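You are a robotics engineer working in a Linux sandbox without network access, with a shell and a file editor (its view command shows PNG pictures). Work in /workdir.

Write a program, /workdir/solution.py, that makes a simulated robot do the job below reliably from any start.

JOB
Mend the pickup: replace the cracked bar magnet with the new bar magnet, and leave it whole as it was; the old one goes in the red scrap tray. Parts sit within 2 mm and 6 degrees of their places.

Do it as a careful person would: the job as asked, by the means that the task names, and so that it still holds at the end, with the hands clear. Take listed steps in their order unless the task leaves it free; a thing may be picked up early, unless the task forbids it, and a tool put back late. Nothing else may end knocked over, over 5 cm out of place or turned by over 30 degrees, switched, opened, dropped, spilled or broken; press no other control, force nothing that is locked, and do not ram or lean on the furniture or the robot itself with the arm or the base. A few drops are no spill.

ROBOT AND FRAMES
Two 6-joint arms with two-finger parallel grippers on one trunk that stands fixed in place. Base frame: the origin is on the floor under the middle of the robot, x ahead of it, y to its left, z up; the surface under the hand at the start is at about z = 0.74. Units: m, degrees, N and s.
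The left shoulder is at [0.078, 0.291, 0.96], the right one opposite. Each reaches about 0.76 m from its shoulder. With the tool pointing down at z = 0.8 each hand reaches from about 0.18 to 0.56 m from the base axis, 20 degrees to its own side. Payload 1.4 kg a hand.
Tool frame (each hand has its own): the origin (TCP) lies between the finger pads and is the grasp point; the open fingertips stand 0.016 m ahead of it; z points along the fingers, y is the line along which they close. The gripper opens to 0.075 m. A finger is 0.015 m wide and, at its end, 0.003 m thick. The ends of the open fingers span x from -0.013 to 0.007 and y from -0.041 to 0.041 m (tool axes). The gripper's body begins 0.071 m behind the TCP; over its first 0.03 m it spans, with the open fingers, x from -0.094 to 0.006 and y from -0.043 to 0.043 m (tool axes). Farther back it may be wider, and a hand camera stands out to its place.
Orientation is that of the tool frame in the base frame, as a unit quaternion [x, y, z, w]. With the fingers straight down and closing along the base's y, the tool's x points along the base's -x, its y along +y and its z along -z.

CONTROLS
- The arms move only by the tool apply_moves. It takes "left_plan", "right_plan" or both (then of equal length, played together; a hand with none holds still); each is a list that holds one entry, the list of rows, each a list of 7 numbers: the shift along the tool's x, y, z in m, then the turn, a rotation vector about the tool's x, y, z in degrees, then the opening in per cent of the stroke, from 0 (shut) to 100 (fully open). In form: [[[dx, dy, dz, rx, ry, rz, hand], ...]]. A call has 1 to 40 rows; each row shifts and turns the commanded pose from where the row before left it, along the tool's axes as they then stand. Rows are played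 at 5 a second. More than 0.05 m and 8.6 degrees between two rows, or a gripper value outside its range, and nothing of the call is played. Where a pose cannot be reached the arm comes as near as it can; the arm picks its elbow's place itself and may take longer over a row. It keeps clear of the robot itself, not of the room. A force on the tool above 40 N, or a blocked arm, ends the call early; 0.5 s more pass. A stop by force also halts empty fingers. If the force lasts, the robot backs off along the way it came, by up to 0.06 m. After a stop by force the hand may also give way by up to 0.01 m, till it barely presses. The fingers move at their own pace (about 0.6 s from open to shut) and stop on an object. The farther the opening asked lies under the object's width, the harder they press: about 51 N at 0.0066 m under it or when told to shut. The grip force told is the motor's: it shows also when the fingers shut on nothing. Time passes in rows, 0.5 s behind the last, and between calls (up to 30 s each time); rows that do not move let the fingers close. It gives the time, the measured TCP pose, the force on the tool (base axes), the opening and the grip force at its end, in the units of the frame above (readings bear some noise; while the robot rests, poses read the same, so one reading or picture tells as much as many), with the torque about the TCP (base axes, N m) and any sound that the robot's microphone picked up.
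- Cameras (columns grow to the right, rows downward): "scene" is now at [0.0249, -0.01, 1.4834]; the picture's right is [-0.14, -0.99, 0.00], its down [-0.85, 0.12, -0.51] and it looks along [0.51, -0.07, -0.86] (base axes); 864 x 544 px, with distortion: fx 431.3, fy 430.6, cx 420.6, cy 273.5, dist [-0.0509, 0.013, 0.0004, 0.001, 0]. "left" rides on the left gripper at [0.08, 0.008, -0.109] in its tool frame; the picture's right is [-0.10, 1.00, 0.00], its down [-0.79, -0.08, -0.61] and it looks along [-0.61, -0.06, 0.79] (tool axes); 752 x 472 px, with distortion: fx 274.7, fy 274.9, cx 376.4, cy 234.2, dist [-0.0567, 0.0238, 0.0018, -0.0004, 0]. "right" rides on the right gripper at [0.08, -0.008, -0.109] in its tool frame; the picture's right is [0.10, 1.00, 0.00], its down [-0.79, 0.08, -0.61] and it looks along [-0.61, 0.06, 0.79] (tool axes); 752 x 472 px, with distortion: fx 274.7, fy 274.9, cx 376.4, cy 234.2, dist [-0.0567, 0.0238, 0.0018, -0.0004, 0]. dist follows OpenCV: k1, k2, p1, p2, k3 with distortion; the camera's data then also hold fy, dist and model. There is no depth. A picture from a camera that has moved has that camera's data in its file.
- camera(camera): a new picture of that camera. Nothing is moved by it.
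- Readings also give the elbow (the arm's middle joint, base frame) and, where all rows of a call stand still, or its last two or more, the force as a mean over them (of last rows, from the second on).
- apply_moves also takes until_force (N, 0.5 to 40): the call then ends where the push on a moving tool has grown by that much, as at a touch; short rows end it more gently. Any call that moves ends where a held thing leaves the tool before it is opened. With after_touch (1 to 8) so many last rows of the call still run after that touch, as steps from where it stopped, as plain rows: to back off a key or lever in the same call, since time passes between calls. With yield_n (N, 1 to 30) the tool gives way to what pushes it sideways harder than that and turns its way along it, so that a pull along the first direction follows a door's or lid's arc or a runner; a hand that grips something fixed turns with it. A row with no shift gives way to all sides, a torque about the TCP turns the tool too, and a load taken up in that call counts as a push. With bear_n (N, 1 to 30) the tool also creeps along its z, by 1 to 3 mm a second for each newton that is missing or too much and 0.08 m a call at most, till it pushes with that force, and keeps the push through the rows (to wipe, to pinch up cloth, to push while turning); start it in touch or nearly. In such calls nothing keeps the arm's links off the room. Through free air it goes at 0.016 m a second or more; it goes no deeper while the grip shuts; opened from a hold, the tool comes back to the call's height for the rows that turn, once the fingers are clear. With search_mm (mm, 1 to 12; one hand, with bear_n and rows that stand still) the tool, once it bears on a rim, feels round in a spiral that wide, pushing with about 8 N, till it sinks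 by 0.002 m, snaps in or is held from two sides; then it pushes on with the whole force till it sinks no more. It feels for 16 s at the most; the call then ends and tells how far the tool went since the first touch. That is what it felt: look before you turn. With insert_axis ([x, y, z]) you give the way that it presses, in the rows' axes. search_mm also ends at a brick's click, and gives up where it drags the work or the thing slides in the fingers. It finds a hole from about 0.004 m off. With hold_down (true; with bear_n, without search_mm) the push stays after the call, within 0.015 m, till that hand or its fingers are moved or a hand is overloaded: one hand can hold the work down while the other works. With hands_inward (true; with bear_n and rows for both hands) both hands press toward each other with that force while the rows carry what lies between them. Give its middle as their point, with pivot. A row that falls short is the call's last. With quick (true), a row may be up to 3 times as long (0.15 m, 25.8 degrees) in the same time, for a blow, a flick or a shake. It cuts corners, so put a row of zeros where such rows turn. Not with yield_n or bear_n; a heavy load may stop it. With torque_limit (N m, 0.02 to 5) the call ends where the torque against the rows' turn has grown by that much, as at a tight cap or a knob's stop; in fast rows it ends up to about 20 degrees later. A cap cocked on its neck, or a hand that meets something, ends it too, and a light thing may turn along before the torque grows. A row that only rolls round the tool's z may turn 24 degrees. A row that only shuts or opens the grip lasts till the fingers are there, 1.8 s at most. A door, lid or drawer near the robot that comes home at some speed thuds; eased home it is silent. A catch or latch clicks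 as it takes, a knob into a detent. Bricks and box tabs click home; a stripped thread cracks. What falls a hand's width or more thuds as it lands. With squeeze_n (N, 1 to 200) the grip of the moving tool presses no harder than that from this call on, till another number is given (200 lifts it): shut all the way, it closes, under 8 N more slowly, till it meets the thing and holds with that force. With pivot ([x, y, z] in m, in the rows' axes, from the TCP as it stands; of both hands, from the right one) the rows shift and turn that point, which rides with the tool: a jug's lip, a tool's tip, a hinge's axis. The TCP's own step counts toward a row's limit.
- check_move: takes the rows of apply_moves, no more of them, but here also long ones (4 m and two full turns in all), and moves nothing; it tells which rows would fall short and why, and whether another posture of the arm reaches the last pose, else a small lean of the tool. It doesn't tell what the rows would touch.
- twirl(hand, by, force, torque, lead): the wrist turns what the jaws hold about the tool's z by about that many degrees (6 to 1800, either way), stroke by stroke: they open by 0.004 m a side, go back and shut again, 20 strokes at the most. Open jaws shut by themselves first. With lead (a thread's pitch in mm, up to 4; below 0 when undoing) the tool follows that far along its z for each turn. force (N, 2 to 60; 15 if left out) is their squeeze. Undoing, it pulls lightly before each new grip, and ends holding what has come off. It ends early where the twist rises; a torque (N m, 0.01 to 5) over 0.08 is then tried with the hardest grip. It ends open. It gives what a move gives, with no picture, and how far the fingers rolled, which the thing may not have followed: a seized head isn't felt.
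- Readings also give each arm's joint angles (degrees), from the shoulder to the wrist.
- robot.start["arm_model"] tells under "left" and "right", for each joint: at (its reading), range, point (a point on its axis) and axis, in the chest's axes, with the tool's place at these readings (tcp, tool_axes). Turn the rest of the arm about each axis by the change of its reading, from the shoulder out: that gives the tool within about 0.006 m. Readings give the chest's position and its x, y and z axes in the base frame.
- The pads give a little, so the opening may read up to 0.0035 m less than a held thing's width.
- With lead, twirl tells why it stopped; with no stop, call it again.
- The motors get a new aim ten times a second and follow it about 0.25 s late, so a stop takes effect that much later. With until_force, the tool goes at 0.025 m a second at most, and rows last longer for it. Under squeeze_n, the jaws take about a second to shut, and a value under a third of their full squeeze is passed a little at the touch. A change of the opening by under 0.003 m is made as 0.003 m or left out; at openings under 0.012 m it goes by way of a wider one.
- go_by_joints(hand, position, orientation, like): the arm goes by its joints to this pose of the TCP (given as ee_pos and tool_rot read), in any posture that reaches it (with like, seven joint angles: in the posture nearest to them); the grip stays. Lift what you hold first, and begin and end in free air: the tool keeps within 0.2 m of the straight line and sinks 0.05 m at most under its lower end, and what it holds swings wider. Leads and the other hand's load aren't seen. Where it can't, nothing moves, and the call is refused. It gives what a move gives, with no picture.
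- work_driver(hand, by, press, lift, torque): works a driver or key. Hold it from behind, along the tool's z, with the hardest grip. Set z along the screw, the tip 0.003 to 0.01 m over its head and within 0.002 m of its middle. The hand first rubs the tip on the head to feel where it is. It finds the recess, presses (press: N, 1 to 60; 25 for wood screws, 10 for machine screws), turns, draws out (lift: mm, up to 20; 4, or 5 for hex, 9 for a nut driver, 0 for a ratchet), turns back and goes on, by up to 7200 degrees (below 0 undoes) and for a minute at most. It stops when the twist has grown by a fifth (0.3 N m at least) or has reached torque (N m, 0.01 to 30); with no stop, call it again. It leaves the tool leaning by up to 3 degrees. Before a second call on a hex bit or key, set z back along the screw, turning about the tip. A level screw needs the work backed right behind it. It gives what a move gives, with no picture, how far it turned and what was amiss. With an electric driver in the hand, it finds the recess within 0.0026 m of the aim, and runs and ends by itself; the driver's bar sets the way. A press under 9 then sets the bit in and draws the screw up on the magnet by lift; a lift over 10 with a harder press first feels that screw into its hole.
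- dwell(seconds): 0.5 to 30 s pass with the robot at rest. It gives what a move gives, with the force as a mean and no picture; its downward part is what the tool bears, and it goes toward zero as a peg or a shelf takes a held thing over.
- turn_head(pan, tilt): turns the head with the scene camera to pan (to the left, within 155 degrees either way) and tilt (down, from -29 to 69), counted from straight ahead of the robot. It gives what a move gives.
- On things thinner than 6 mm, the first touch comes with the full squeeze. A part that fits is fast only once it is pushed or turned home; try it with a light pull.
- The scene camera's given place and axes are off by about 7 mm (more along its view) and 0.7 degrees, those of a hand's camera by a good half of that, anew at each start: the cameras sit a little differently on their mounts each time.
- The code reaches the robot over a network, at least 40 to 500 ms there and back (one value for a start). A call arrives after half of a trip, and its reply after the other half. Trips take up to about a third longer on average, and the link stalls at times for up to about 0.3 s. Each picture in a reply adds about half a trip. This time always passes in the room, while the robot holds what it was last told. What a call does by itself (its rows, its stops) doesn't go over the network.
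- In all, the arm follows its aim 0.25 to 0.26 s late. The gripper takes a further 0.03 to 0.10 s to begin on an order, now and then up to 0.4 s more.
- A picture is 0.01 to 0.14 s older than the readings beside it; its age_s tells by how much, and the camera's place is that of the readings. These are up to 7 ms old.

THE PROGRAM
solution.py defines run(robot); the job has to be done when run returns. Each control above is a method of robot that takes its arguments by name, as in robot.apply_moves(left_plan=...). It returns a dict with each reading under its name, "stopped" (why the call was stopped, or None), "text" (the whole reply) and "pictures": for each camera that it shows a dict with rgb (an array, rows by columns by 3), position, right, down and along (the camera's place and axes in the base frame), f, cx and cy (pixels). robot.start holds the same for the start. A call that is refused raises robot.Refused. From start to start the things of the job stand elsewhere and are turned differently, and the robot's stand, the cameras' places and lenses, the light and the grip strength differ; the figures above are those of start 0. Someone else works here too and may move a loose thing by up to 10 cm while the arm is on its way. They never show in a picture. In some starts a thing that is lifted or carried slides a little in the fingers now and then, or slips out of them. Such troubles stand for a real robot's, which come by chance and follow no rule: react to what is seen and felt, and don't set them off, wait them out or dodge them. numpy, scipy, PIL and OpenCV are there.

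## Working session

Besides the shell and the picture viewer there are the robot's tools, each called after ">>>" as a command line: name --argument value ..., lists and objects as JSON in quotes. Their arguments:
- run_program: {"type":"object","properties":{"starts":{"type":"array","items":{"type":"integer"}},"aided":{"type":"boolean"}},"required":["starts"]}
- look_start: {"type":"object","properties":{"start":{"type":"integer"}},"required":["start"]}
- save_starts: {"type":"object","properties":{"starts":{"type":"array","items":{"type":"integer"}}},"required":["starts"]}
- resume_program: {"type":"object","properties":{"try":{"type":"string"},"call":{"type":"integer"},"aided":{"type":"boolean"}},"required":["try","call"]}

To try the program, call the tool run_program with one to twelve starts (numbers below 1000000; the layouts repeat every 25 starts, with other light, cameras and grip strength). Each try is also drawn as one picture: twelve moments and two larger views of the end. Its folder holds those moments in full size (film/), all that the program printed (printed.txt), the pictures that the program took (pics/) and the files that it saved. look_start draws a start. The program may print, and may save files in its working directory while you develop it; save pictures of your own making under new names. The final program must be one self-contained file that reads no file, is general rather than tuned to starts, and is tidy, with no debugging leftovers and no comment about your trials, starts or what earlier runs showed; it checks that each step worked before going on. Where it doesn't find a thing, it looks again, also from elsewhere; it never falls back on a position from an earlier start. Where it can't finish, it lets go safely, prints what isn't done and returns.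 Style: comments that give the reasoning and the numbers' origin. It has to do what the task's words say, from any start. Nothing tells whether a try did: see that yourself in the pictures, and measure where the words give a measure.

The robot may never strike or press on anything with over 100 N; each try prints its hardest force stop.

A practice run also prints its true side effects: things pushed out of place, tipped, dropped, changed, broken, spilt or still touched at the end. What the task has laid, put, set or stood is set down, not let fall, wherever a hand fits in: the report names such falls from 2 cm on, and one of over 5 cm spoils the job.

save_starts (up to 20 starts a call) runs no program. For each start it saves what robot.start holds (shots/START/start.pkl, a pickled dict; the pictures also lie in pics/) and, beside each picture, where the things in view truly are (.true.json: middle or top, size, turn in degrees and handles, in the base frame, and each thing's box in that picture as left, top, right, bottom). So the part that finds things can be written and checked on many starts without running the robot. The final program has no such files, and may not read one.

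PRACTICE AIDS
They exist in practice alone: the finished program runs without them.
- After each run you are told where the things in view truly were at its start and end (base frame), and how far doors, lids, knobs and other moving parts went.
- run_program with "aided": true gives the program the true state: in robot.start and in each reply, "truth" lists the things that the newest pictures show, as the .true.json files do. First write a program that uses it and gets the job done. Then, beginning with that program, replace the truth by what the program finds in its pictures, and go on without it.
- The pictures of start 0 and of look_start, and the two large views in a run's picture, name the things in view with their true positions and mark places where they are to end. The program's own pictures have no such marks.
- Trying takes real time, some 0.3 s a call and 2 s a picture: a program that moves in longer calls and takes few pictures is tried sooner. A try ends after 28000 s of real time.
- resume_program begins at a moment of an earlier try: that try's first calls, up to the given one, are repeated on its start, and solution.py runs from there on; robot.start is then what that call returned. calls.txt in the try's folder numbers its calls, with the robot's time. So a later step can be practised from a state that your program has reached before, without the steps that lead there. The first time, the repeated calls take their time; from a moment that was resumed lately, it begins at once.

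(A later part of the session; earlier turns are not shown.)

```bash
cd /workdir && cat src/c_pic.py src/d_arm.py
```

```text
# ---------------------------------------------------------------- finding a known shape in a picture

class Picture:
    """A picture, and the pose of its camera in the base frame."""

    def __init__(self, data, pose=None):
        self.rgb = cv2.GaussianBlur(data["rgb"].astype(np.float32), (0, 0), 0.6)
        # Grain is mostly one of brightness, so differences of colour count for more at an edge.
        self.vivid = self.rgb + 2 * (self.rgb - self.rgb.mean(2, keepdims=True))
        self.size = np.array(self.rgb.shape[1::-1])
        self.focal = np.array([data["f"], data["fy"]])
        self.centre = np.array([data["cx"], data["cy"]])
        self.dist = np.array(data["dist"], float)
        axes = Rotation.from_matrix(np.array([data["right"], data["down"], data["along"]]).T)
        self.pose = frame(data["position"], axes.as_rotvec()) if pose is None else pose
        self.in_front = []  # (shape, pose, margin) of things that may hide what is sought

    def move(self, pose):
        """The camera turned out to be at this pose; what is in front of it goes along."""
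        self.in_front = [(shape, pose @ inv(self.pose) @ place, margin) for shape, place, margin in self.in_front]
        self.pose = pose

    def project(self, pose, points):
        """The pixels of points that are given in the frame pose."""
        x, y, z = apply(inv(self.pose) @ pose, points).T
        x, y = x / np.maximum(z, 0.01), y / np.maximum(z, 0.01)
        k1, k2, p1, p2, k3 = self.dist
        r = x * x + y * y
        scale = 1 + r * (k1 + r * (k2 + r * k3))
        return np.c_[x * scale + 2 * p1 * x * y + p2 * (r + 2 * x * x),
                     y * scale + 2 * p2 * x * y + p1 * (r + 2 * y * y)] * self.focal + self.centre

    def on_level(self, pixels, z):
        """Where the rays of these pixels meet the height z, as x and y."""
        plain = (np.reshape(pixels, (-1, 1, 2)) - self.centre) / self.focal
        rays = cv2.undistortPoints(plain, np.eye(3), self.dist)[:, 0]
        rays = np.c_[rays, np.ones(len(rays))] @ self.pose[:3, :3].T
        eye = self.pose[:3, 3]
        return eye[:2] + rays[:, :2] * (z - eye[2]) / np.minimum(rays[:, 2:], -1e-3)

    def shows(self, pose, points):
        """Which points lie in the picture with nothing known in front of them."""
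        pixels = self.project(pose, points)
        seen = ((pixels > 3) & (pixels < self.size - 4)).all(1)
        for shape, place, margin in self.in_front:
            back = inv(place)
            seen &= ~shape.hides((back @ self.pose)[:3, 3], apply(back @ pose, points), margin)
        return seen

    def visible_edges(self, shape, pose):
        """The points and directions of the shape's edges that this camera sees."""
        eye = (inv(pose) @ self.pose)[:3, 3]
        view = eye - shape.points
        keep = np.flatnonzero((shape.face_a * view).sum(1) * (shape.face_b * view).sum(1) <= 0)
        keep = keep[~shape.hides(eye, shape.points[keep], -0.2 * MM)]
        keep = keep[self.shows(pose, shape.points[keep])]
        return shape.points[keep], shape.along[keep]

    def edge_normals(self, pose, points, along):
        pixels = self.project(pose, points)
        step = self.project(pose, points + 0.1 * MM * along) - pixels
        return pixels, step[:, ::-1] * (-1, 1) / (norm(step, axis=1)[:, None] + 1e-12)

    def colours(self, pixels):
        return cv2.remap(self.vivid, pixels.astype(np.float32), None, cv2.INTER_LINEAR,
                         borderMode=cv2.BORDER_REPLICATE)

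    def nearest_edges(self, pixels, normals, reach):
        """For each pixel the best edge within reach along its normal, and how clear it is (0 to 1)."""
        steps = np.arange(-reach - 1.5, reach + 1.51, 0.5)
        lines = pixels[:, None] + steps[:, None] * normals[:, None]
        beside = (normals[:, ::-1] * (-1, 1))[:, None]
        profile = sum(self.colours(lines + k * beside) for k in (-1, 0, 1)) / 3
        slope = norm(profile[:, 2:] - profile[:, :-2], axis=2)
        before, here, after, steps = slope[:, :-2], slope[:, 1:-1], slope[:, 2:], steps[2:-2]
        merit = ((here >= before) & (here > after)) * np.sqrt(here) * np.exp(-(steps / reach) ** 2)
        best = np.arange(len(pixels)), merit.argmax(1)
        a, b, c = before[best], here[best], after[best]
        offset = steps[best[1]] + 0.25 * (a - c) / np.minimum(a - 2 * b + c, -1e-6)  # top of a parabola
        clear = (merit[best] > 0) * np.clip((b - 4) / 16, 0, 1)  # grain reaches 4 grey levels a pixel
        return pixels + (clear > 0)[:, None] * offset[:, None] * normals, clear

    def fit(self, shape, pose, expected, doubt, reaches=(4, 2.5, 1.5, 1.5)):
        """Pull the shape's edges onto the picture's, held to the expected pose within its doubt.

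        Returns the pose and the share of the visible edges that then lie on an edge."""
        for reach in reaches:
            points, along = self.visible_edges(shape, pose)
            if len(points) < 15:
                return pose, 0.0
            pixels, normals = self.edge_normals(pose, points, along)
            found, clear = self.nearest_edges(pixels, normals, reach)

            def misfit(trial):
                return ((self.project(trial, points) - found) * normals).sum(1)

            error = misfit(pose)
            slopes = np.array([misfit(pose @ frame(d[:3], d[3:])) - error for d in 1e-5 * np.eye(6)]).T / 1e-5
            off, step = twist(inv(expected) @ pose), np.zeros(6)
            for _ in range(4):
                weight = clear / (1 + ((error + slopes @ step) / (0.3 * reach)) ** 2)
                step = -np.linalg.solve(slopes.T @ (slopes * weight[:, None]) + np.diag(doubt ** -2),
                                        slopes.T @ (weight * error) + off * doubt ** -2)
            pose = pose @ frame(step[:3], step[3:])
        return pose, float(np.mean(np.sqrt(clear) * np.exp(-(misfit(pose) / 0.8) ** 2)))

    def edge_maps(self):
        """How much of an edge there is near each pixel, for eight directions of its normal."""
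        dx, dy = (cv2.Sobel(self.vivid, cv2.CV_32F, i, 1 - i, scale=1 / 8) for i in (1, 0))
        xx, xy, yy = (dx * dx).sum(2), (dx * dy).sum(2), (dy * dy).sum(2)
        turns = np.arange(8, dtype=np.float32) * np.float32(np.pi / 8)
        across = [np.sqrt(np.abs(c * c * xx + 2 * c * s * xy + s * s * yy))
                  for c, s in zip(np.cos(turns), np.sin(turns))]
        pure = [np.maximum(across[k] - 1.5 * across[k - 4], 0) for k in range(8)]
        return np.array([cv2.GaussianBlur(p / (p + 8), (0, 0), 1.2) for p in pure])

    def locate(self, shape, expected, doubt, guesses=60):
        """Search for the shape within the doubt about the expected pose; returns what fit returns.

        Each guess at its pose is slid over the picture, and the best few are fitted. As the outline changes
        with the place, the later guesses are made round the best one so far."""
        points, along = self.visible_edges(shape, expected)
        if len(points) < 15:
            return expected, 0.0
        middle = points.mean(0)
        few = slice(None, None, 1 + len(points) // 150)
        points, along = points[few], along[few]
        # The shifts square to the line of sight that move the shape by one column and one row.
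        sight = (inv(expected) @ self.pose)[:3, 3] - middle
        rate = (self.project(expected, middle + MM * np.eye(3)) - self.project(expected, middle[None])).T / MM
        per_pixel = inv(np.vstack([rate, sight]))[:, :2]
        half = np.clip(3 * norm(rate * doubt[:3], axis=1), 3, 70).astype(int)
        pad = 140
        if not hasattr(self, "maps"):
            self.maps = np.pad(self.edge_maps(), ((0, 0), (pad, pad), (pad, pad)), constant_values=0.1)

        def slide(guess, half_u, half_v):
            pixels, normals = self.edge_normals(expected @ guess, points, along)
            u, v = (np.clip(pixels.round(), -60, self.size + 60).astype(int) + pad).T
            way = np.round(np.arctan2(normals[:, 1], normals[:, 0]) * 8 / np.pi).astype(int) % 8
            score = sum(self.maps[w, b - half_v:b + half_v + 1, a - half_u:a + half_u + 1]
                        for w, a, b in zip(way, u, v)) / len(u)
            shifts = np.stack(np.meshgrid(np.arange(-half_u, half_u + 1), np.arange(-half_v, half_v + 1)), -1)
            shifts = shifts @ per_pixel.T
            score = score - 0.002 * (((shifts + guess[:3, 3]) / doubt[:3]) ** 2).sum(2)
            best = np.unravel_index(score.argmax(), score.shape)
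            return score[best] - 0.002 * np.sum((twist(guess) / doubt)[3:] ** 2), frame(shifts[best]) @ guess

        ranked = [slide(np.eye(4), *half)]
        for k, step in enumerate(np.random.default_rng(0).normal(size=(2 * guesses, 6)) * doubt):
            near = k >= guesses
            start = ranked[k % 5][1] if near else np.eye(4)
            if near:
                step = step * 0.5
                step[:3] = sight * (step[:3] @ sight) / (sight @ sight)
            guess = start @ frame(middle + step[:3], step[3:]) @ frame(-middle)
            ranked = sorted([*ranked, slide(guess, *np.minimum(half, 15 if near else 70))], key=lambda entry: -entry[0])
        fits = [self.fit(shape, expected @ guess, expected, doubt) for _, guess in ranked[:2 + guesses // 15]]
        return max(fits, key=lambda f: f[1] - 0.003 * np.sum((twist(inv(expected) @ f[0]) / doubt) ** 2))


# ---------------------------------------------------------------- one arm

WRIST = np.array([-44, 0, -166]) * MM  # where the last two joints' axes meet, in the tool frame


def tool_pose(position, yaw, lean):
    """The tool pointing down, its camera toward the robot at yaw 0, leaning toward the camera by lean."""
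    return frame(position, (0, 0, yaw)) @ frame(turn=(0, np.pi - lean, 0))


class Arm:
    """Moves one arm smoothly, making up for its joints' friction, and looks through its camera."""

    # Half of each joint's dead band and play (degrees): so far its aim must lead before the tool follows.
    BAND = np.array([0.33, 0.95, 0.3, 0.2, 0.36, 0.32])
    # The least turn of each joint that is worth carrying its aim across that band.
    LEAST = np.array([0.05, 0.15, 0.15, 0.15, 0.15, 0.15])

    def __init__(self, robot, hand):
        self.robot, self.hand = robot, hand
        start = robot.start
        model = start["arm_model"][hand]
        self.used = [k for k, axis in enumerate(model["axis"]) if norm(axis) > 0.5]  # of seven, one is a blank
        chest = np.array(start["chest axes"]).T
        self.model_angles, self.limits = (np.array(model[key])[self.used] for key in ("at", "range"))
        self.pivots = np.array(model["point"])[self.used] @ chest.T + start["chest position"]
        self.axes = np.array(model["axis"])[self.used] @ chest.T
        self.axes /= norm(self.axes, axis=1)[:, None]
        self.model_tool = frame(chest @ model["tcp"] + start["chest position"],
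                                Rotation.from_matrix(chest @ np.array(model["tool_axes"]).T).as_rotvec())
        self.error = np.eye(4)  # shift, and turn about the TCP, from the read pose to the seen one
        self.read(start)
        self.aim = self.angles.copy()  # the joint angles of the commanded pose
        self.lag = np.zeros(6)  # by how much the aim leads the joints in free air
        self.slack = np.zeros(6)  # where each joint stands in its dead band, from -1 to 1
        self.grip = 100.0
        self.mount = inv(self.reading) @ Picture(start["pictures"][hand]).pose
        self.mount_match = 0.0
        self.find_mount(start["pictures"][hand])

    def find_mount(self, data):
        """The camera sits some millimetres off its given place; the fingers in its picture tell where."""
        picture = Picture(data, self.mount)
        seen, match = picture.locate(fingers(self.opening), np.eye(4), spread(4, 4, 4, 0.4, 0.4, 0.4), 45)
        if match > self.mount_match:
            self.mount, self.mount_match = inv(seen) @ self.mount, match

    def forward(self, angles):
        """The tool's pose at these joint angles, and its Jacobian (per radian)."""
        moved, pivots, axes = np.eye(4), [], []
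        for axis, pivot, angle in zip(self.axes, self.pivots, (angles - self.model_angles) * DEG):
            pivots.append(apply(moved, pivot))
            axes.append(moved[:3, :3] @ axis)
            turn = frame(turn=axis * angle)
            turn[:3, 3] = pivot - turn[:3, :3] @ pivot
            moved = moved @ turn
        pose = moved @ self.model_tool
        return pose, np.r_[np.cross(axes, pose[:3, 3] - pivots).T, np.transpose(axes)]

    def solve(self, reading, angles):
        """Joint angles near the given ones at which the tool reads so; None if out of reach."""
        for _ in range(30):
            pose, jacobian = self.forward(angles)
            miss = np.r_[reading[:3, 3] - pose[:3, 3], twist(reading @ inv(pose))[3:]]
            if norm(miss) < 2e-5:
                return angles
            step = np.linalg.solve(jacobian.T @ jacobian + 1e-6 * np.eye(6), jacobian.T @ miss)
            angles = np.clip(angles + step / max(1, np.abs(step).max() / 0.4) / DEG, *self.limits.T)
        return None

    def reach(self, pose):
        """Joint angles for this true pose, from the elbow-up posture; None if out of reach."""
        reading = self.corrected(pose, -1)
        if norm(apply(reading, WRIST) - self.pivots[0]) > 0.62:  # more than the arm's links add up to
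            return None
        return self.solve(reading, np.array([0.0, 20, 90, 60, 90, 0]))

    def motor(self, angles):
        """The pose of the wrist's motor in the tool frame; it stays behind as the tool rolls."""
        return frame((WRIST[0], 0, 0), (0, 0, -angles[5] * DEG * (self.axes[5] @ self.model_tool[:3, 2])))

    def corrected(self, pose, sign=1):
        """A read pose as it truly is, or with sign -1 a true pose as it will read."""
        error = self.error if sign > 0 else frame(*-twist(self.error).reshape(2, 3))
        result = error @ pose
        result[:3, 3] = pose[:3, 3] + error[:3, 3]
        return result

    @property
    def pose(self):
        return self.corrected(self.reading)

    def learn_pose(self, pose, reading=None):
        """The tool was seen to be at this pose, at its present reading or at an earlier one."""
        reading = self.reading if reading is None else reading
        self.error = pose @ inv(reading)
        self.error[:3, 3] = pose[:3, 3] - reading[:3, 3]

    def read(self, reply):
        self.reply = reply
        self.opening, self.push = reply[self.hand + "_opening"], reply[self.hand + "_wrist_force"][2]
        self.reading = frame(reply[self.hand + "_ee_pos"],
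                             Rotation.from_quat(reply[self.hand + "_tool_rot"]).as_rotvec())
        rounded = np.array(reply[self.hand + "_joint angles"])[self.used]
        exact = self.solve(self.reading, rounded)
        self.angles = rounded if exact is None else exact

    def play(self, aims, **options):
        """Play one row for each of these aims."""
        poses = [self.forward(angles)[0] for angles in [self.aim, *aims]]
        rows = [[*(twist(inv(a) @ b) / (1, 1, 1, DEG, DEG, DEG)).tolist(), self.grip]
                for a, b in zip(poses, poses[1:])]
        self.read(self.robot.apply_moves(**{self.hand + "_plan": [rows]}, **options))
        self.aim = aims[-1].copy()
        if self.reply["stopped"] or "out of reach" in self.reply["text"]:
            self.aim = self.angles + self.lag  # the robot has given up the rest of the command
            raise Trouble(f"the {self.hand} arm stopped: {self.reply['stopped'] or 'out of reach'}")

    def follow(self, waypoints, contact=False):
        """Go along these joint angles, easing in and out, since an abrupt stop leaves the arm swinging.

        With contact, what the arm falls short by is put down to a touch and not to its own sag."""
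        path = np.array([self.angles, *waypoints])
        poses = [self.forward(angles)[0] for angles in path]
        steps = np.array([twist(inv(a) @ b) for a, b in zip(poses, poses[1:])])
        rows = np.max([norm(steps[:, :3], axis=1) / 0.018, norm(steps[:, 3:], axis=1) / (4 * DEG),
                       np.abs(np.diff(path, axis=0)).max(1) / 4], axis=0)
        marks = np.r_[0, np.cumsum(rows + 1e-6)]
        count = int(np.clip(marks[-1] + 5, 5, 38))
        eased = marks[-1] * (1 - np.cos(np.pi * np.arange(count + 1) / count)) / 2
        track = np.array([np.interp(eased, marks, column) for column in path.T]).T
        before, slack, aims = self.angles, self.slack, []
        for a, b in zip(track, track[1:]):
            slack = np.clip(slack + np.clip(2 * (b - a) / self.LEAST, -1, 1), -1, 1)
            aims.append(b + self.lag + (slack - self.slack) * self.BAND)
        self.play(aims + aims[-1:] * 2)
        lag = aims[-1] - track[-1] if contact else self.aim - self.angles
        within = np.clip(self.slack + (lag - self.lag) / self.BAND, -1, 1)
        moved = self.angles - before
        self.slack = np.where((np.abs(track - before).max(0) > 1) | contact, slack,
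                              np.where(np.abs(moved) > 0.12, np.sign(moved), within))
        self.lag = lag

    def line(self, start, goal, angles):
        """Joint angles along the straight way between two true poses; None if it leaves the reach."""
        turn = twist(inv(start) @ goal)[3:]
        count = 1 + int(max(norm(goal[:3, 3] - start[:3, 3]) / 0.01, norm(turn) / (10 * DEG)))
        way = []
        for share in np.arange(1, count + 1) / count:
            pose = start @ frame(turn=turn * share)
            pose[:3, 3] += share * (goal[:3, 3] - start[:3, 3])
            angles = self.solve(self.corrected(pose, -1), angles)
            if angles is None:
                return None
            way.append(angles)
        return way

    def move(self, goal, contact=False):
        way = self.line(self.pose, goal, self.angles)
        if way is None:
            raise Trouble(f"the {self.hand} arm does not reach {goal[:3, 3].round(3)}")
        self.follow(way, contact)

    def retreat(self, shift):
        """Move by this shift; where the arm is too stretched for that, toward the shoulder as well."""
        inward = (self.pivots[0] - self.pose[:3, 3]) * (1, 1, 0)
        for share in 0, 0.25, 0.5, 1, 2:
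            goal = frame(shift + share * norm(shift) * inward / norm(inward)) @ self.pose
            if way := self.line(self.pose, goal, self.angles):
                return self.follow(way)
        raise Trouble(f"the {self.hand} arm cannot draw back")

    def nudged(self, goal, angles):
        """Joint angles for the goal's place and heading, with the two stickiest joints left where they are."""
        goal, angles, free = self.corrected(goal, -1), angles.copy(), [0, 2, 3, 5]
        for _ in range(4):
            pose, jacobian = self.forward(angles)
            miss = np.r_[goal[:3, 3] - pose[:3, 3], twist(goal @ inv(pose))[5]]
            angles[free] += np.linalg.solve(jacobian[[0, 1, 2, 5]][:, free], miss) / DEG
        return angles

    def nudge(self, goal, contact=False):
        """A small step, which is the more exact for letting the tool tilt a little."""
        angles = self.nudged(goal, self.angles)
        self.follow([np.where(np.abs(angles - self.angles) < self.LEAST, self.angles, angles)], contact)

    def poise(self, goal, start):
        """Go to the start pose, but with the sticky joints set for the goal, so that nudges get there."""
        angles = self.reach(goal)
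        if angles is None:
            raise Trouble(f"the {self.hand} arm does not reach {goal[:3, 3].round(3)}")
        self.follow([self.nudged(start, angles)])

    def slanted(self, pose, height):
        """The pose so high up the best way down to it, which slants toward the shoulder.

        Elbow and wrist stray together by some millimetres, but along this line, so it decides only when
        the tool gets there and not where."""
        out = pose[:2, 3] - self.pivots[0, :2]
        return frame(height * np.r_[0.45 * out / norm(out), 1]) @ pose

    def sink(self, goal, entry, depth):
        """Go down, at most by depth past the goal, until something bears the hand; returns whether it does.

        The way slants until it is past the height entry over the goal."""
        free = self.push
        for aim in np.arange(entry - 5 * MM, -depth - 12 * MM, -4.5 * MM):
            before = self.pose[2, 3] - goal[2, 3]
            inside = before < entry - 1.5 * MM
            self.nudge(raised(goal, aim) if inside else self.slanted(raised(goal, entry), aim - entry), contact=True)
            height, pressed = self.pose[2, 3] - goal[2, 3], self.push - free
            # In free air the force wavers by 2 N and the hand stays up to 4 mm behind its aim. A leaning wrist
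            # folds rather than press much harder, so the two are added up.
            if pressed > 5.5 or (before - height < 2 * MM and pressed + (height - aim) / MM > 7):
                return True
            if height < -depth:
                break
        return False

    def bear(self, force, **options):
        """Let the robot push straight down with this force (N), for 4 s."""
        self.play([self.aim] * 20, bear_n=force, insert_axis=(-self.reading[2, :3]).tolist(), **options)
        self.aim = self.angles + self.lag  # once the push is taken off again, its own aim is back here

    def relax(self):
        """Stop pressing: aim at where the hand is."""
        self.follow([self.angles], contact=True)

    def set_opening(self, opening, **options):
        self.grip = float(np.clip(100 * opening / 0.075, 0, 100))
        self.play([self.aim], **options)

    def look(self):
        """A picture from the hand's camera, in which the fingers are known to be in the way."""
        picture = Picture(self.robot.camera(camera=self.hand)["pictures"][self.hand], self.pose @ self.mount)
        picture.in_front = [(fingers(self.opening), self.pose, 0.8 * MM)]
        return picture
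```

```bash
cd /workdir && cat src/e_survey.py src/f_bench.py
```

```text
# ---------------------------------------------------------------- things on the table, by their colours

class Survey:
    """A picture, sorted by colour and searched for things that lie on the table."""

    CELL = 2 * MM
    ORIGIN = np.array([0.05, -0.6])  # the map covers all that the arms can reach
    SIZE = (450, 650)
    CELLS = np.indices(SIZE).reshape(2, -1).T * CELL + ORIGIN

    def __init__(self, picture, whole_table=False):
        self.picture = picture
        red, green, blue = cv2.split(cv2.GaussianBlur(picture.rgb, (0, 0), 0.7) + 4)
        warmth, yellow, light = np.log(2 * red / (green + blue)), np.log(green / blue), red + green + blue
        # The teal table top fills most of the space before the robot; other colours are taken against it.
        grid = np.mgrid[:picture.size[0]:6, :picture.size[1]:6].reshape(2, -1).T
        ahead = tuple(grid[(np.abs(picture.on_level(grid, TABLE) - (0.48, 0.05)) < (0.18, 0.35)).all(1)].T[::-1])
        warmth = warmth - np.percentile(warmth[ahead], 20)
        yellow = yellow - np.median(yellow[ahead][warmth[ahead] < 0.1])
        self.light = light = light / np.median(light[ahead][warmth[ahead] < 0.1])
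        # In warmth, grey then lies at 0.3 to 0.45, cream at 0.5 to 0.6, the board's wood at 0.8 and red at 1.1.
        self.bare = (warmth < 0.15) & (light > 0.3) & (light < 1.7)
        self.other = ~self.bare
        if whole_table:  # then the room round it is left out
            self.other &= self.filled(cv2.convexHull(cv2.findNonZero(self.largest(self.bare).astype(np.uint8))))
        self.red = self.other & (warmth > 0.65) & (yellow < 0.23)
        self.dull = self.other & ~self.red
        self.plain = self.other & (warmth < 0.69)  # the colours of all parts
        self.cream = self.plain & ((yellow > 0.17) | (red > 254))  # overexposed, it turns white
        self.dark = self.dull & (yellow < 0.17) & (light < 0.85)
        self.grey = self.dull & (yellow < 0.17) & (light < 1.15)
        self.tint = warmth + yellow  # under 0.36 for the new magnet, over 0.48 for the rusty one
        self.unclaimed = np.ones(light.shape, bool)
        for shape, pose, margin in picture.in_front:
            self.claim(shape, pose, 1 + int(margin * picture.focal[0] / norm((pose - picture.pose)[:3, 3])))

    @staticmethod
    def largest(mask):
        mask = cv2.morphologyEx(mask.astype(np.uint8), cv2.MORPH_OPEN, np.ones((5, 5)))
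        _, labels, stats, _ = cv2.connectedComponentsWithStats(mask, connectivity=4)
        return labels == 1 + stats[1:, cv2.CC_STAT_AREA].argmax()

    def pixels(self, pose, points):
        """The rows and columns at which these points show."""
        return tuple(np.clip(self.picture.project(pose, points).round(), 0, self.picture.size - 1).astype(int).T[::-1])

    def filled(self, outline, grow=0):
        inside = cv2.fillConvexPoly(np.zeros(self.light.shape, np.uint8), outline, 1)
        return cv2.dilate(inside, np.ones((2 * grow + 1,) * 2)) > 0

    def silhouette(self, corners, pose, grow=0):
        return self.filled(cv2.convexHull(self.picture.project(pose, corners).round().astype(np.int32)), grow)

    def colour(self, name):
        return {"cover": self.cream, "bobbin": self.dark}.get(name, self.grey)

    def claim(self, shape, pose, grow=1):
        for low, high, _ in shape.pieces:
            self.unclaimed &= ~self.silhouette(np.r_[low, high], pose, grow)

    def along(self, values, pose, shape):
        """The values along the middle line of a part's top."""
        return values[self.pixels(pose, np.linspace((-0.022, 0, shape.size[2]), (0.022, 0, shape.size[2]), 60))]

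    def from_above(self, mask, height=0.0):
        """A mask of the picture as a map (rows along x, columns along y) at a height over the table."""
        pixels = self.picture.project(np.eye(4), np.c_[self.CELLS, np.full(len(self.CELLS), TABLE + height)])
        return cv2.remap(mask.astype(np.float32), pixels.reshape(*self.SIZE, 2).astype(np.float32), None,
                         cv2.INTER_LINEAR)

    def patches(self, mask, half_x, half_y, height, count, near=None):
        """The poses at which an oblong of this size is best filled by the mask, with the table round it."""
        filled = self.from_above(mask & self.unclaimed, height)
        empty = self.from_above(self.bare + 0.6 * (self.other & ~mask), height)
        reach = int((np.hypot(half_x, half_y) + 0.02) / self.CELL)
        x, y = np.mgrid[-reach:reach + 1, -reach:reach + 1] * self.CELL
        best, yaws = np.zeros(self.SIZE), np.zeros(self.SIZE)
        for yaw in np.arange(-180, 0, 6) * DEG:
            out = np.maximum(np.abs(x * np.cos(yaw) + y * np.sin(yaw)) - half_x,
                             np.abs(y * np.cos(yaw) - x * np.sin(yaw)) - half_y)
            inside, around = out < 0, (out > 0.004) & (out < 0.014)
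            score = (cv2.filter2D(filled, -1, inside / inside.sum())
                     * (0.2 + 0.8 * cv2.filter2D(empty, -1, around / around.sum())))
            yaws[score > best] = yaw
            best = np.maximum(best, score)
        if near is not None:
            best *= (norm(self.CELLS - near, axis=1) < 0.12).reshape(self.SIZE)
        found = []
        while len(found) < count and best.max() > 0.25:
            cell = np.unravel_index(best.argmax(), self.SIZE)
            found.append((flat(*(self.ORIGIN + np.multiply(cell, self.CELL)), yaws[cell]), best.max()))
            cv2.circle(best, (int(cell[1]), int(cell[0])), int(half_x / self.CELL), 0, -1)
        return found

    def find(self, shape, mask, least=0.55):
        """The pose of an upright thing of this shape and colour, or None; its pixels then count as taken."""
        half_x, half_y, height = shape.size
        doubt = spread(8, 6, 0.5, 0.2, 0.2, 4)
        if shape is LEAFLET:  # only the strip along its front foot lies near the table
            half_y, height, doubt = 0.02, 0, spread(12, 12, 5, 0.4, 0.4, 2)
        best, best_merit = None, 0
        for pose, fill in self.patches(mask, half_x, half_y, min(height, 0.03) / 2, 3):
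            if pose[:2, 1] @ pose[:2, 3] < 0:  # y is to point away from the robot
                pose = turned(pose, 2)
            pose, match = self.picture.locate(shape, pose, doubt, 30)
            if match > least and match * fill > best_merit:
                best, best_merit = levelled(pose), match * fill
        if best is not None:
            self.claim(shape, best)
        return best

    def overlap(self, shape, pose, mask):
        """The shares of the shape's silhouette, and of a band round it, that the mask covers."""
        inside, near, far = (self.silhouette(shape.corners, pose, grow) & self.unclaimed for grow in (0, 2, 7))
        return [mask[area].sum() / (1 + area.sum()) for area in (inside, far & ~near)]

    def fallen(self, name, mask, near):
        """Guesses at a part that has fallen: which way up it lies, its pose, whether level, and how well it fits."""
        leaning = [(0, 0), (30, 0), (-30, 0), (0, 25), (0, -25)]
        starts = [(UPRIGHT, 0, tilt) for tilt in leaning] + [(ON_SIDE, quarters, (0, 0)) for quarters in (0, 2)]
        if name == "cover":  # the others have the same outline upside down
            starts += [(UPSIDE_DOWN, 0, tilt) for tilt in leaning]
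        for spot, _ in self.patches(mask, *PARTS[name][UPRIGHT].size[:2], 0.015, 3, near):
            for way, quarters, tilt in starts:
                shape, level = PARTS[name][way], not any(tilt)
                pose = turned(spot, quarters) @ frame((0, 0, 0 if level else 0.015), np.r_[tilt, 0] * DEG)
                doubt = spread(9, 9, 1.5, 1, 1, 7) if level else spread(9, 9, 9, 12, 12, 7)
                pose, match = self.picture.locate(shape, self.picture.locate(shape, pose, doubt, 25)[0], doubt / 2.5, 15)
                inside, around = self.overlap(shape, pose, mask)
                yield way, levelled(pose) if level else pose, level, match * inside * (1 - around / 2)


# ---------------------------------------------------------------- what is where, and how to get at it

STEEP = 70 * DEG  # a part that is being turned over is stood on its end at this angle
TIPPED = 50 * DEG  # one on its side is tipped so far; the cover, the tallest, falls over from 38 degrees on


class Grasp:
    """One way to hold a part, or to press on its top: with which arm, and the tool's pose in the part's frame."""

    def __init__(self, arm, shape, quarters, lean, offset, on_top):
        self.arm, self.shape, self.lean, self.offset, self.on_top = arm, shape, lean, offset, on_top
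        self.by_ends = quarters % 2 == 1
        # The fingertips go 13 mm down the part's sides, which for the magnet and the bobbin is all the way.
        self.tips = shape.size[2] if on_top else max(0.7 * MM, shape.size[2] - 13 * MM)
        # A fingertip's lowest corner lies 16 mm ahead of the TCP and 6.4 mm toward the camera.
        height = self.tips + 16 * MM * np.cos(lean) + 6.4 * MM * np.sin(lean)
        self.pose = turned(frame((offset, 0, 0)), quarters) @ tool_pose((-10 * MM * np.sin(lean), 0, height), 0, lean)
        self.looks = HELD_COVER if shape is COVER else shape
        self.width = 2 * shape.size[0 if self.by_ends else 1]
        # Round the magnet the fingers open only so far that their tips stay over the 30 mm baseplate.
        self.opening = 0 if on_top else self.width + (9 if shape is MAGNET else 14) * MM
        # Flat pads leave a part free only to slide along them and to turn about their common axis.
        self.free = np.array((0, 1, 1, 1, 0, 0) if self.by_ends else (1, 0, 1, 0, 1, 0))
        self.slide = np.where(self.free, spread(*[1.5] * 6), spread(0.25, 0.25, 0.25, 0.4, 0.4, 0.4))
        hand = whole_hand(self.opening).points[::4]
        self.outline = apply(self.pose, hand)
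        self.floor = TABLE + np.where(hand[:, 2] > -0.02, -5, 8) * MM  # only the fingertips may meet the table


@cache
def grasps(arm, shape, on_top=False):
    """An arm's grasps: in the middle, toward either end, and by the ends if the fingers open that far."""
    aside = 0.55 * shape.size[0]
    ways = [(0, 0)] + [(0, aside), (0, -aside)] * (not on_top) + [(1, 0)] * int(on_top or shape.size[0] < 0.03)
    return [Grasp(arm, shape, quarters + half, lean * DEG, offset, on_top)
            for quarters, offset in ways for half in (0, 2) for lean in range(10, 46, 5)]


class Bench:
    """The places of all things, and plans to move a part among them."""

    def __init__(self, arms):
        self.arms = arms
        self.place = {"body": np.eye(4)}
        self.way = dict.fromkeys(PARTS, UPRIGHT)
        self.seated = [CRACKED, "bobbin", "cover"]  # the parts in the pickup, from the bottom up
        self.room = None  # a map of how far the bare table reaches round each spot

    def shape(self, name):
        return pickup(*self.seated) if name == "pickup" else THINGS.get(name) or PARTS[name][self.way[name]]

    def seat(self, name):
        return raised(self.place["pickup"], SEATS[name])

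    def loose(self):
        return [name for name in PARTS if name in self.place and name not in self.seated]

    def askew(self, name):
        """Whether a loose part lies on anything but the table."""
        return name not in self.seated and not np.allclose(self.place[name][2], (0, 0, 1, TABLE))

    def over(self, name, pose):
        return bool((np.abs((inv(self.place[name]) @ pose)[:2, 3]) < self.shape(name).size[:2]).all())

    def gap(self, points, *names):
        """The least distance of these points from all things but the named; seated parts count with the pickup."""
        return min(self.shape(name).distance(apply(inv(pose), points)) for name, pose in self.place.items()
                   if name not in names and name not in self.seated)

    def in_seat(self, name, pose):
        return norm((pose - self.seat(name))[:3, 3]) < MM

    def effort(self, name, grasp, pose):
        """How awkward it is to take or leave the part at this pose; infinite if it cannot be done."""
        tool, outline, nested = pose @ grasp.pose, apply(pose, grasp.outline), self.in_seat(name, pose)
        if (outline[:, 2] < grasp.floor).any() or (nested and (grasp.by_ends or grasp.offset)):
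            return np.inf
        angles = grasp.arm.reach(tool)
        if angles is None:
            return np.inf
        spare = np.abs(grasp.arm.limits - angles[:, None]).min()
        motor = apply(tool @ grasp.arm.motor(angles), MOTOR.points[::4])
        gap = min(self.gap(outline[grasp.outline[:, 2] > 4 * MM], name, "pickup" if nested else name),
                  # The wrist also has to get there from above, and its place is known half as well.
                  self.gap(np.r_[motor, motor + (0, 0, 0.05)], name) / 2)
        # The hand's seen pose may yet differ by some degrees and millimetres from the planned one.
        if spare < 8 or angles[2] < 33 or gap < 3 * MM:
            return np.inf
        # An elbow that is bent by less than 55 degrees moves the hand unevenly.
        lean = grasp.lean / DEG
        return (max(lean / 10, lean / 3 - 7) + max(0, 55 - angles[2]) / 4 + max(0, 20 - spare) / 4
                + max(0, 0.02 - gap) / (3 * MM) + 3 * bool(grasp.by_ends or grasp.offset))

    def options(self, name, poses, among=None, on_top=False):
        """For each grasp that serves at one of these poses: the least effort, and that pose; easiest first."""
        found = {}
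        for grasp in [g for arm in self.arms for g in grasps(arm, self.shape(name), on_top)] if among is None else among:
            effort, pose = min(((self.effort(name, grasp, pose), pose) for pose in poses),
                               key=lambda option: option[0], default=(np.inf, None))
            if effort < np.inf:
                found[grasp] = effort, pose
        return dict(sorted(found.items(), key=lambda item: item[1][0]))

    def rim(self, name):
        """Points round a part, 3 mm up."""
        half_x, half_y, _ = self.shape(name).size / MM
        rim = ring(half_x, half_y, 3, half_y)
        return np.vstack([rim + share * (np.roll(rim, 1, 0) - rim) for share in (0, 0.25, 0.5, 0.75)])

    def room_at(self, points):
        return self.room[tuple(((points[:, :2] - Survey.ORIGIN) / Survey.CELL).astype(int).T)].min()

    def free_spots(self, name, near, yaw, apart=10):
        """Poses on the table that leave room for the fingers round the part, the nearest first.

        They lie so many cells of the map apart."""
        rim = self.rim(name)
        cells = np.argwhere(self.room[::apart, ::apart] > 0.045) * apart * Survey.CELL + Survey.ORIGIN
        for x, y in cells[norm(cells - near, axis=1).argsort()]:
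            points = apply(flat(x, y, yaw), rim)
            if self.room_at(points) > 0.03 and self.gap(points, name) > (0.028 if name in (NEW, CRACKED) else 0.035):
                yield flat(x, y, yaw)

    def middle_spots(self, name, count):
        """Free spots where both arms reach well, at all headings."""
        return [spot for yaw in np.arange(8) * np.pi / 4
                for spot in islice(self.free_spots(name, np.array([0.38, 0.0]), yaw, 15), count)]

    def goals(self, name, target, takes):
        """The poses at which a part may be left in the "pickup", in the "tray" or on the "table"."""
        half_x, half_y, height = self.shape(name).size
        if target == "pickup":  # only the magnet is the same either way round
            return [turned(self.seat(name), quarters) for quarters in ((0, 2) if name == NEW else (0,))]
        if target == "tray":
            return [turned(raised(self.place["tray"], 4 * MM), eighths / 2) for eighths in range(8)]
        if target == "upright":  # tilted about an edge, so that the part comes down on its underside at the spot
            if self.way[name] == ON_SIDE:
                tilt = frame((0, -height / 2, 0), (-TIPPED, 0, 0)) @ frame((0, -half_y, 0))
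            else:
                tilt = frame((half_x, 0, 0), (0, STEEP - np.pi, 0)) @ frame((half_x, 0, -height))
            return [turned(spot @ tilt, quarters) for spot in self.middle_spots(name, 5)
                    for quarters in ((0,) if self.way[name] == ON_SIDE else (0, 2))]
        # Toward the arm's own side, so that the middle stays free for passing things between the hands.
        pose, easiest = self.place[name], list(takes)[:12]
        near = pose[:2, 3] + (-0.08, 0.12 if all(grasp.arm.hand == "left" for grasp in easiest[:1]) else -0.12)
        return list(islice((spot for spot in self.free_spots(name, near, heading(pose))
                            if any(self.effort(name, grasp, spot) < 5 + 3 * bool(grasp.offset) for grasp in easiest)), 6))

    def plan(self, name, target, held=None):
        """The grasp and the goal for bringing a part to its target, or None.

        Where no grasp serves well at both ends, the goal is a spot on the table from which one does."""
        takes = {held: (0, None)} if held else self.options(name, [self.place[name]])
        if not takes:
            return None
        leaves = self.options(name, self.goals(name, target, takes), takes if target == "table" else None)
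        plans = [(takes[grasp][0] + leaves[grasp][0], grasp, leaves[grasp][1]) for grasp in takes if grasp in leaves]
        if not any(effort < 9 for effort, _, _ in plans):
            takes, leaves = ({grasp: options[grasp][0] for grasp in list(options)[:8]} for options in (takes, leaves))
            for spot in self.middle_spots(name, 12):
                there = self.options(name, [spot], [*takes, *leaves])
                onward = 0 if target == "table" else min(
                    (leaves[grasp] + there[grasp][0] for grasp in leaves if grasp in there), default=np.inf)
                plans += [(takes[grasp] + there[grasp][0] + onward, grasp, spot)
                          for grasp in takes if grasp in there and onward < np.inf]
        return min(plans, key=lambda plan: plan[0])[1:] if plans else None

    def plan_drag(self, name):
        """How to press on a part that no grasp gets at, and the shift that drags it clear of the other things."""
        pose, rim = self.place[name], self.rim(name)
        presses, plans = list(self.options(name, [pose], on_top=True).items())[:6], []
        for eighths in np.arange(16) / 2:
            way = turned(self.place["pickup"], eighths / 2)[:3, 0]
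            shifts = [frame(way * length) for length in np.arange(0, 0.1, 0.005)]
            gaps = [self.gap(apply(shift @ levelled(pose), rim), name) for shift in shifts]
            for k, shift in enumerate(shifts):
                if gaps[k] < min(gaps[0], 2 * MM) - MM:
                    break
                if k > 4 and k % 2 and self.room_at((shift @ pose)[None, :3, 3]) > 0.01:
                    plans += [(effort + self.effort(name, press, shift @ pose) + k / 4 - min(gaps[k], 0.03) / (2 * MM),
                               press, shift) for press, (effort, _) in presses]
        effort, *plan = min(plans, key=lambda plan: plan[0], default=[np.inf])
        if effort == np.inf:
            raise Trouble(f"neither hand can get at the {name}")
        return plan

    def route(self, arm, goal, outline, *names):
        """The ways up, across and down to the goal, as low as the things in between allow.

        The way across may bow toward the robot, to keep the wrist off the sill."""
        best, widest = None, 2 * MM
        for height in np.arange(0.02, 0.2, 0.01):
            start, end = (raised(pose, max(0, TABLE + height - apply(pose, outline)[:, 2].min()))
                          for pose in (arm.pose, goal))
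            up, last = arm.line(arm.pose, start, arm.angles), arm.reach(end)
            down = None if up is None or last is None else arm.line(end, goal, last)
            if down is None:
                continue
            straight = np.linspace(up[-1], last, 4 + int(np.abs(last - up[-1]).max() / 2))
            bow = np.sin(np.linspace(0, np.pi, len(straight)))[:, None] * (0, -5, 8, -3, 0, 0)
            for across in (straight, straight + bow):
                swept = np.vstack([apply(arm.corrected(arm.forward(angles)[0]),
                                         np.r_[outline, apply(arm.motor(angles), MOTOR.points[::4])])
                                   for angles in across])
                gap = min(swept[:, 2].min() - TABLE, self.gap(swept[swept[:, 2] < TABLE + 0.3], *names))
                if gap > widest:
                    best, widest = [way for way in (up, across, down) if len(way) > 1], gap + 0.5 * MM
                if gap > 0.015:  # on its way the arm strays by up to about a centimetre
                    return best
        if best is None:
            raise Trouble(f"there is no clear way for the {arm.hand} hand")
        return best
```

```bash
cd /workdir && sed -n 1,290p src/g_job.py
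```

```text
# ---------------------------------------------------------------- the job

SQUEEZE = 20  # N: holds the cover against its snap, and is gentle on the winding and the cracked magnet
FAR = spread(10, 10, 8, 2.5, 2.5, 3)  # how far a thing may be from where a hand expects it after a long move
NEAR = spread(2.5, 2.5, 2.5, 1, 1, 1)  # and after a short one


class Job:
    def __init__(self, robot):
        self.robot = robot
        self.arms = [Arm(robot, "left"), Arm(robot, "right")]
        self.bench = Bench(self.arms)
        self.held = None  # the name of the part in a hand, its grasp, and its pose in the tool frame
        self.sighted = set()  # which arm has seen which thing from close by
        self.unsure = {}  # the parts that may lie in any way, each with the pose at which it was last known
        self.missed = set()  # the things that a hand has once failed to see
        self.snapped = False  # whether the cover was heard to snap on

    def doubt(self, name):
        """The part is to be looked for before the work goes on."""
        self.unsure.setdefault(name, self.bench.place[name])
        if name in self.bench.seated:
            self.bench.seated.remove(name)

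    # ------------------------------------------------------------ getting about

    @staticmethod
    def aside(arm):
        """Where an arm is out of the head's view of the table, and out of the other arm's way."""
        return tool_pose((0.235, 0.35 if arm.hand == "left" else -0.35, 1.0), 0, 10 * DEG)

    def withdraw(self, but=None):
        for arm in self.arms:
            if arm is not but and norm((self.aside(arm) - arm.pose)[:3, 3]) > 0.05:
                self.travel(arm, self.aside(arm))

    def travel(self, arm, goal):
        outline, names = whole_hand(round(arm.opening, 3)).points[::4], []
        if self.held:
            name, grasp, hold = self.held
            outline, names = np.r_[outline, apply(hold, grasp.shape.points[::2])], [name]
        for way in self.bench.route(arm, goal, outline, *names):
            arm.follow(way)

    def landmark(self, pose, within):
        """The pickup or the tray, if it stands so near to this pose."""
        distance, name = min((norm((self.bench.place[name] - pose)[:2, 3]), name) for name in ("pickup", "tray"))
        return name if distance < within else None

    def approach(self, arm, goal):
        """Travel; on a first visit to the pickup or the tray, stop short and learn how the hand stands there."""
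        self.withdraw(but=arm)
        mark = self.landmark(goal, 0.05)
        if mark and (arm.hand, mark) not in self.sighted:
            self.travel(arm, frame(0.2 * (self.aside(arm) - goal)[:3, 3]) @ goal)
            self.sight(arm, self.see_held(arm) if self.held else arm.look(), mark, 1.5 * FAR)
        self.travel(arm, goal)

    @staticmethod
    def back_off(arm, distance):
        """Draw the hand up along its pads, so that they pass by what lies between them."""
        way = np.array([0, 0, 1.0]) - arm.pose[2, 1] * arm.pose[:3, 1]
        arm.move(frame(distance * way / norm(way)) @ arm.pose)

    # ------------------------------------------------------------ looking from the head

    def head_views(self):
        """Surveys of the table: straight on, and then from other angles for as long as they are asked for."""
        for pan, tilt in [(3, 56), (15, 50), (-12, 62)]:
            self.robot.turn_head(pan=pan, tilt=tilt)
            picture = Picture(self.robot.camera(camera="scene")["pictures"]["scene"])
            for arm in self.arms:
                picture.in_front += [(whole_hand(0.075), arm.pose, 0.02), (MOTOR, arm.pose @ arm.motor(arm.angles), 0.02)]
            yield Survey(picture, whole_table=True)

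    def find_all(self, view):
        """The poses of the things that the head sees on the table."""
        bench, found = self.bench, {}
        if "pickup" in bench.place:  # its board is screwed to the table
            view.claim(bench.shape("pickup"), bench.place["pickup"])
        else:
            found["pickup"] = view.find(bench.shape("pickup"), view.dull)
        found["leaflet"], found["tray"] = view.find(LEAFLET, view.other), view.find(TRAY_OUTLINE, view.red)
        # Parts that are believed to be in the pickup are sought too, but it takes a good match to overrule that.
        for name in "cover", "bobbin":
            least = 0.3 if name in self.unsure else 0.72 if name in bench.seated else 0.55
            found[name] = view.find(PARTS[name][UPRIGHT], view.colour(name), least)
        found["rest"] = view.find(REST, view.dull & (view.light > 1.1))
        magnets = sorted(((np.median(view.along(view.tint, pose, MAGNET)), pose) for _ in range(2)
                          if (pose := view.find(MAGNET, view.grey, 0.75)) is not None), key=lambda magnet: magnet[0])
        rusty = 0.42 + 0.08 * ((NEW not in bench.seated) - (CRACKED in bench.loose()))
        names = [NEW, CRACKED] if len(magnets) == 2 else [CRACKED if tint > rusty else NEW for tint, _ in magnets]
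        found.update(zip(names, (pose for _, pose in magnets)))
        return {name: pose for name, pose in found.items() if pose is not None}

    def survey(self):
        """Bring the places of all things up to date; a part that cannot be seen is left to a hand's camera."""
        bench = self.bench
        missing = {"pickup", "leaflet", "tray", "rest", NEW} - set(bench.place) | {"tray", *bench.loose()}
        for view in self.head_views():
            for name, pose in self.find_all(view).items():
                old = bench.place.get(name, pose)
                bench.place[name] = pose if name == "leaflet" else aligned(pose, old)
                missing.discard(name)
                if name in PARTS and (bench.way[name] != UPRIGHT or old[2, 3] != TABLE):
                    self.doubt(name)
            bare = cv2.morphologyEx(view.from_above(view.bare), cv2.MORPH_CLOSE, np.ones((4, 4))) > 0.5
            bench.room = cv2.distanceTransform(np.pad(bare, 1).astype(np.uint8), cv2.DIST_L2, 5)[1:-1, 1:-1] * view.CELL
            if missing <= set(self.unsure):
                break
        if never_seen := {"pickup", "tray", NEW} & missing - set(bench.place):
            raise Trouble("the head's camera does not find the " + ", ".join(never_seen))
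        for name in missing & set(PARTS):
            self.doubt(name)
        for name in bench.seated:
            bench.place[name] = bench.seat(name)
        if "sill" not in bench.place:
            bench.place["sill"] = view.picture.locate(SILL, bench.place["pickup"], spread(6, 6, 2, 0.3, 0.3, 1), 15)[0]

    # ------------------------------------------------------------ looking from a hand

    def sight(self, arm, picture, name, doubt):
        """Find a thing in a hand's picture, and learn from it how the hand truly stands."""
        shape, expected = self.bench.shape(name), self.bench.place[name]
        if shape.size[1] < 8 * MM:  # too narrow to tell the hand's tilt
            doubt = doubt * (1, 1, 1, 0.05, 0.05, 1)
        pose, match = picture.locate(shape, expected, doubt, 100 if doubt[0] > 5 * MM else 10)
        if match < 0.62:  # right fits mostly reach this; wrong ones stay under it
            pose, match = max((pose, match), picture.locate(shape, expected, 2 * doubt, 200), key=lambda f: f[1])
        if match < 0.48:
            if name in PARTS and name in self.missed:  # it has not merely been moved
                self.doubt(name)
            self.missed.add(name)
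            raise Trouble(f"the {arm.hand} hand does not see the {name} where it was")
        # The pickup is fixed, and the tray is taken to be unless it is farther off than a hand can be.
        if name != "pickup" and (name != "tray" or norm((pose - expected)[:2, 3]) > 0.03):
            place = levelled(pose) @ inv(levelled(expected)) @ expected
            self.bench.place[name] = np.vstack([place[:2], expected[2:]])
        arm.learn_pose(self.bench.place[name] @ inv(pose) @ arm.pose)
        picture.move(arm.pose @ arm.mount)
        self.sighted.add((arm.hand, name))

    def see_held(self, arm, close=False):
        """A picture from the hand that holds a part, from which the part's place in the fingers is kept up.

        Close over the pickup, which mirrors and hides the part, only a plain slide is believed."""
        name, grasp, hold = self.held
        picture, pose = arm.look(), arm.pose @ hold
        if abs(arm.opening - grasp.width) > 4.5 * MM:
            raise Trouble(f"the {name} is not in the fingers as it should be")
        match = picture.fit(grasp.looks, pose, pose, 0.02 * NEAR, (1.5,))[1]
        # One picture hardly tells a part's distance, so it is first taken to have sunk and swung by its weight.
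        searches = [(np.minimum(2 * grasp.slide, spread(0.25, 0.25, 3, 3, 3, 0.4)), 15, 0.08),
                    (3 * grasp.slide, 45, 0.15)]
        for doubt, guesses, margin in searches[:1 if close else 2]:
            slid, better = picture.locate(grasp.looks, arm.pose @ hold, doubt, guesses)
            if better > max(match + margin, 0.62 if close else 0.45):
                pose, match = slid, better
        self.held = name, grasp, inv(arm.pose) @ pose
        picture.in_front.append((grasp.shape, pose, 1.5 * MM))
        return picture

    def seen_in_seat(self, view, name):
        """How well a hand's view shows this part in its seat, by its edges and its colour."""
        shape = PARTS[name][UPRIGHT]
        pose, match = view.picture.locate(shape, self.bench.seat(name), spread(0.7, 0.7, 0.7, 0.5, 0.5, 1), 10)
        return match * view.overlap(shape, pose, view.colour(name))[0]

    def make_out(self, picture, name):
        """How well a hand's picture shows a fallen part, which way up that lies, and its pose."""
        bench, view = self.bench, Survey(picture)
        mask = view.colour(name).copy()
        for other in {"rest", *bench.loose()} & set(bench.place) - {name}:
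            mask &= ~view.silhouette(bench.shape(other).corners, bench.place[other], 2)
        free = len(bench.seated) <= WHOLE.index(NEW if name == CRACKED else name)
        guesses = [(free * self.seen_in_seat(view, name), UPRIGHT, bench.seat(name))]
        for way, pose, level, fit in view.fallen(name, mask, bench.place[name][:2, 3]):
            # Each half of it must rest on something, and to lie askew it must lean on something.
            points = PARTS[name][way].points
            halves = [apply(pose, points[points[:, axis] * side > 0]) for axis in (0, 1) for side in ENDS]
            rest = [min(half[:, 2].min() - TABLE, bench.gap(half, name)) for half in halves]
            if not level and bench.gap(apply(pose, points), name) > 5 * MM:
                continue
            if name == "bobbin" and way == UPRIGHT and np.ptp(view.along(view.light, pose, BOBBIN)) < 0.35:
                way = UPSIDE_DOWN  # its bright pole screws do not show
            guesses.append((fit + 0.1 * level - np.mean(np.square(rest)) / 0.012 ** 2, way, pose))
        return max(guesses, key=lambda guess: guess[0])

    def inspect(self, name):
        """Look from close by, and from more sides if need be, how a part has come to lie."""
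        bench, guesses = self.bench, []
        bench.way[name] = UPRIGHT
        for quarters in 1, 0:  # seen across its width, it shows best which way up it is
            for rough in bench.place[name], self.unsure[name]:
                above = turned(levelled(rough, TABLE + 0.09), quarters)
                views = list(bench.options(name, [above]))
                if not views or any(merit > 0.6 for merit, _, _ in guesses):
                    continue
                arm, bench.place[name] = views[0].arm, rough
                self.approach(arm, above @ views[0].pose)
                arm.set_opening(0.075)
                picture = arm.look()
                if mark := self.landmark(above, 0.13):
                    self.sight(arm, picture, mark, FAR)
                guesses.append(self.make_out(picture, name))
        merit, way, pose = max(guesses, key=lambda guess: guess[0], default=(0, None, None))
        if merit < 0.3:
            self.unsure[name] = levelled(self.unsure[name]) @ frame((0.1, 0, 0), (0, 0, 2.4))  # next time from elsewhere
            raise Trouble(f"the {name} cannot be found")
        bench.way[name], bench.place[name] = way, aligned(pose, self.unsure.pop(name)) if way != ON_SIDE else pose
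        if bench.in_seat(name, pose):
            bench.seated.append(name)
        elif name == CRACKED and bench.over("tray", pose) and pose[2, 3] < TABLE + 0.015:
            del bench.place[name]


    # ------------------------------------------------------------ taking hold

    @staticmethod
    def steer(arm, look, goal, entry, aside):
        """Line the hand up, to within aside, for passing at the height entry over the pose that look() gives."""
        arm.poise(goal, arm.slanted(raised(goal, entry), 0.024))
        for step in range(14):
            goal = look()
            gate = raised(goal, entry)
            height = arm.pose[2, 3] - gate[2, 3]
            miss = norm((arm.slanted(gate, height) - arm.pose)[:2, 3])
            # A turn about the upright counts by what it does to a part's ends, 30 mm out.
            miss = np.hypot(miss, 0.03 * twist(goal @ inv(arm.pose))[5])
            if MM < height < 0.012 and miss < aside * (1 + step / 12):  # the longer it takes, the less is asked
                return goal
            # Steps that all lead downward keep the joints on one side of their play.
            drop = 9 * MM if miss < 2 * aside else 4 * MM
            arm.nudge(arm.slanted(gate, 0.014 if height < 4 * MM else max(height - drop, min(height, 6 * MM))))
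        raise Trouble(f"the {arm.hand} hand does not settle over its goal")

    def reach_for(self, name, grasp):
        """Bring the fingers to their place at a part; returns whether their tips stand on what it lies on."""
        arm, bench = grasp.arm, self.bench

        def look(doubt=NEAR):
            self.sight(arm, arm.look(), "pickup" if name in bench.seated else name, doubt)
            return bench.place[name] @ grasp.pose

        entry = grasp.shape.size[2] - grasp.tips - 2 * MM  # from there on, the part is between the fingertips
        arm.set_opening(grasp.opening)
        self.approach(arm, raised(bench.place[name] @ grasp.pose, entry + 0.047))
        goal = self.steer(arm, look, look(FAR), entry, 1.8 * MM)
        if grasp.on_top or (grasp.tips < MM and not (name == "bobbin" and name in bench.seated)):
            return arm.sink(goal, entry, 0.012) and not bench.askew(name)
        blocked = arm.sink(goal, entry, -3 * MM)
        for _ in range(4):
            goal = look()
            if blocked or arm.pose[2, 3] - goal[2, 3] < 1.2 * MM:
                break
            arm.nudge(raised(goal, -MM))
        if arm.pose[2, 3] - goal[2, 3] > 6 * MM:
            raise Trouble(f"the fingers do not get down the sides of the {name}")
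        return False

    def pick(self, name, grasp):
        arm, bench = grasp.arm, self.bench
        grounded = self.reach_for(name, grasp)
        arm.set_opening(0, squeeze_n=SQUEEZE)
        arm.relax()
        if abs(arm.opening - grasp.width) > 4 * MM:
            self.doubt(name)
            raise Trouble(f"the fingers missed the {name}")
        if name in bench.seated:
            self.sight(arm, arm.look(), "pickup", NEAR)
        # The pads have centred the part; along them it lies as it was last seen.
        offset = twist(grasp.pose @ inv(arm.pose) @ bench.place[name]) * grasp.free
        doubt = grasp.slide * (2, 2, 1, 1, 1, 1)
        if grounded:  # the fingertips tell its height better than a picture would
            offset[2], doubt[2] = 0, 0.1 * MM
        pose = arm.pose @ inv(grasp.pose) @ frame(offset[:3], offset[3:])
        if name in bench.seated:
            bench.seated.remove(name)
            self.snapped = False
        else:
            pose = arm.look().locate(grasp.looks, pose, doubt, 40)[0]
        self.held = name, grasp, inv(arm.pose) @ pose
        # Straight up until the part is over the pins, 44 mm high; from the table, just off it.
        arm.move(raised(arm.pose, max(0.02, (TABLE + 0.06 - pose[2, 3]) * bench.over("pickup", pose))))
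        self.see_held(arm)

    def drag(self, name, press, shift):
        """Pull a part out of a tight corner, with the shut fingers pressed on its top."""
        arm, bench = press.arm, self.bench
        self.reach_for(name, press)
```

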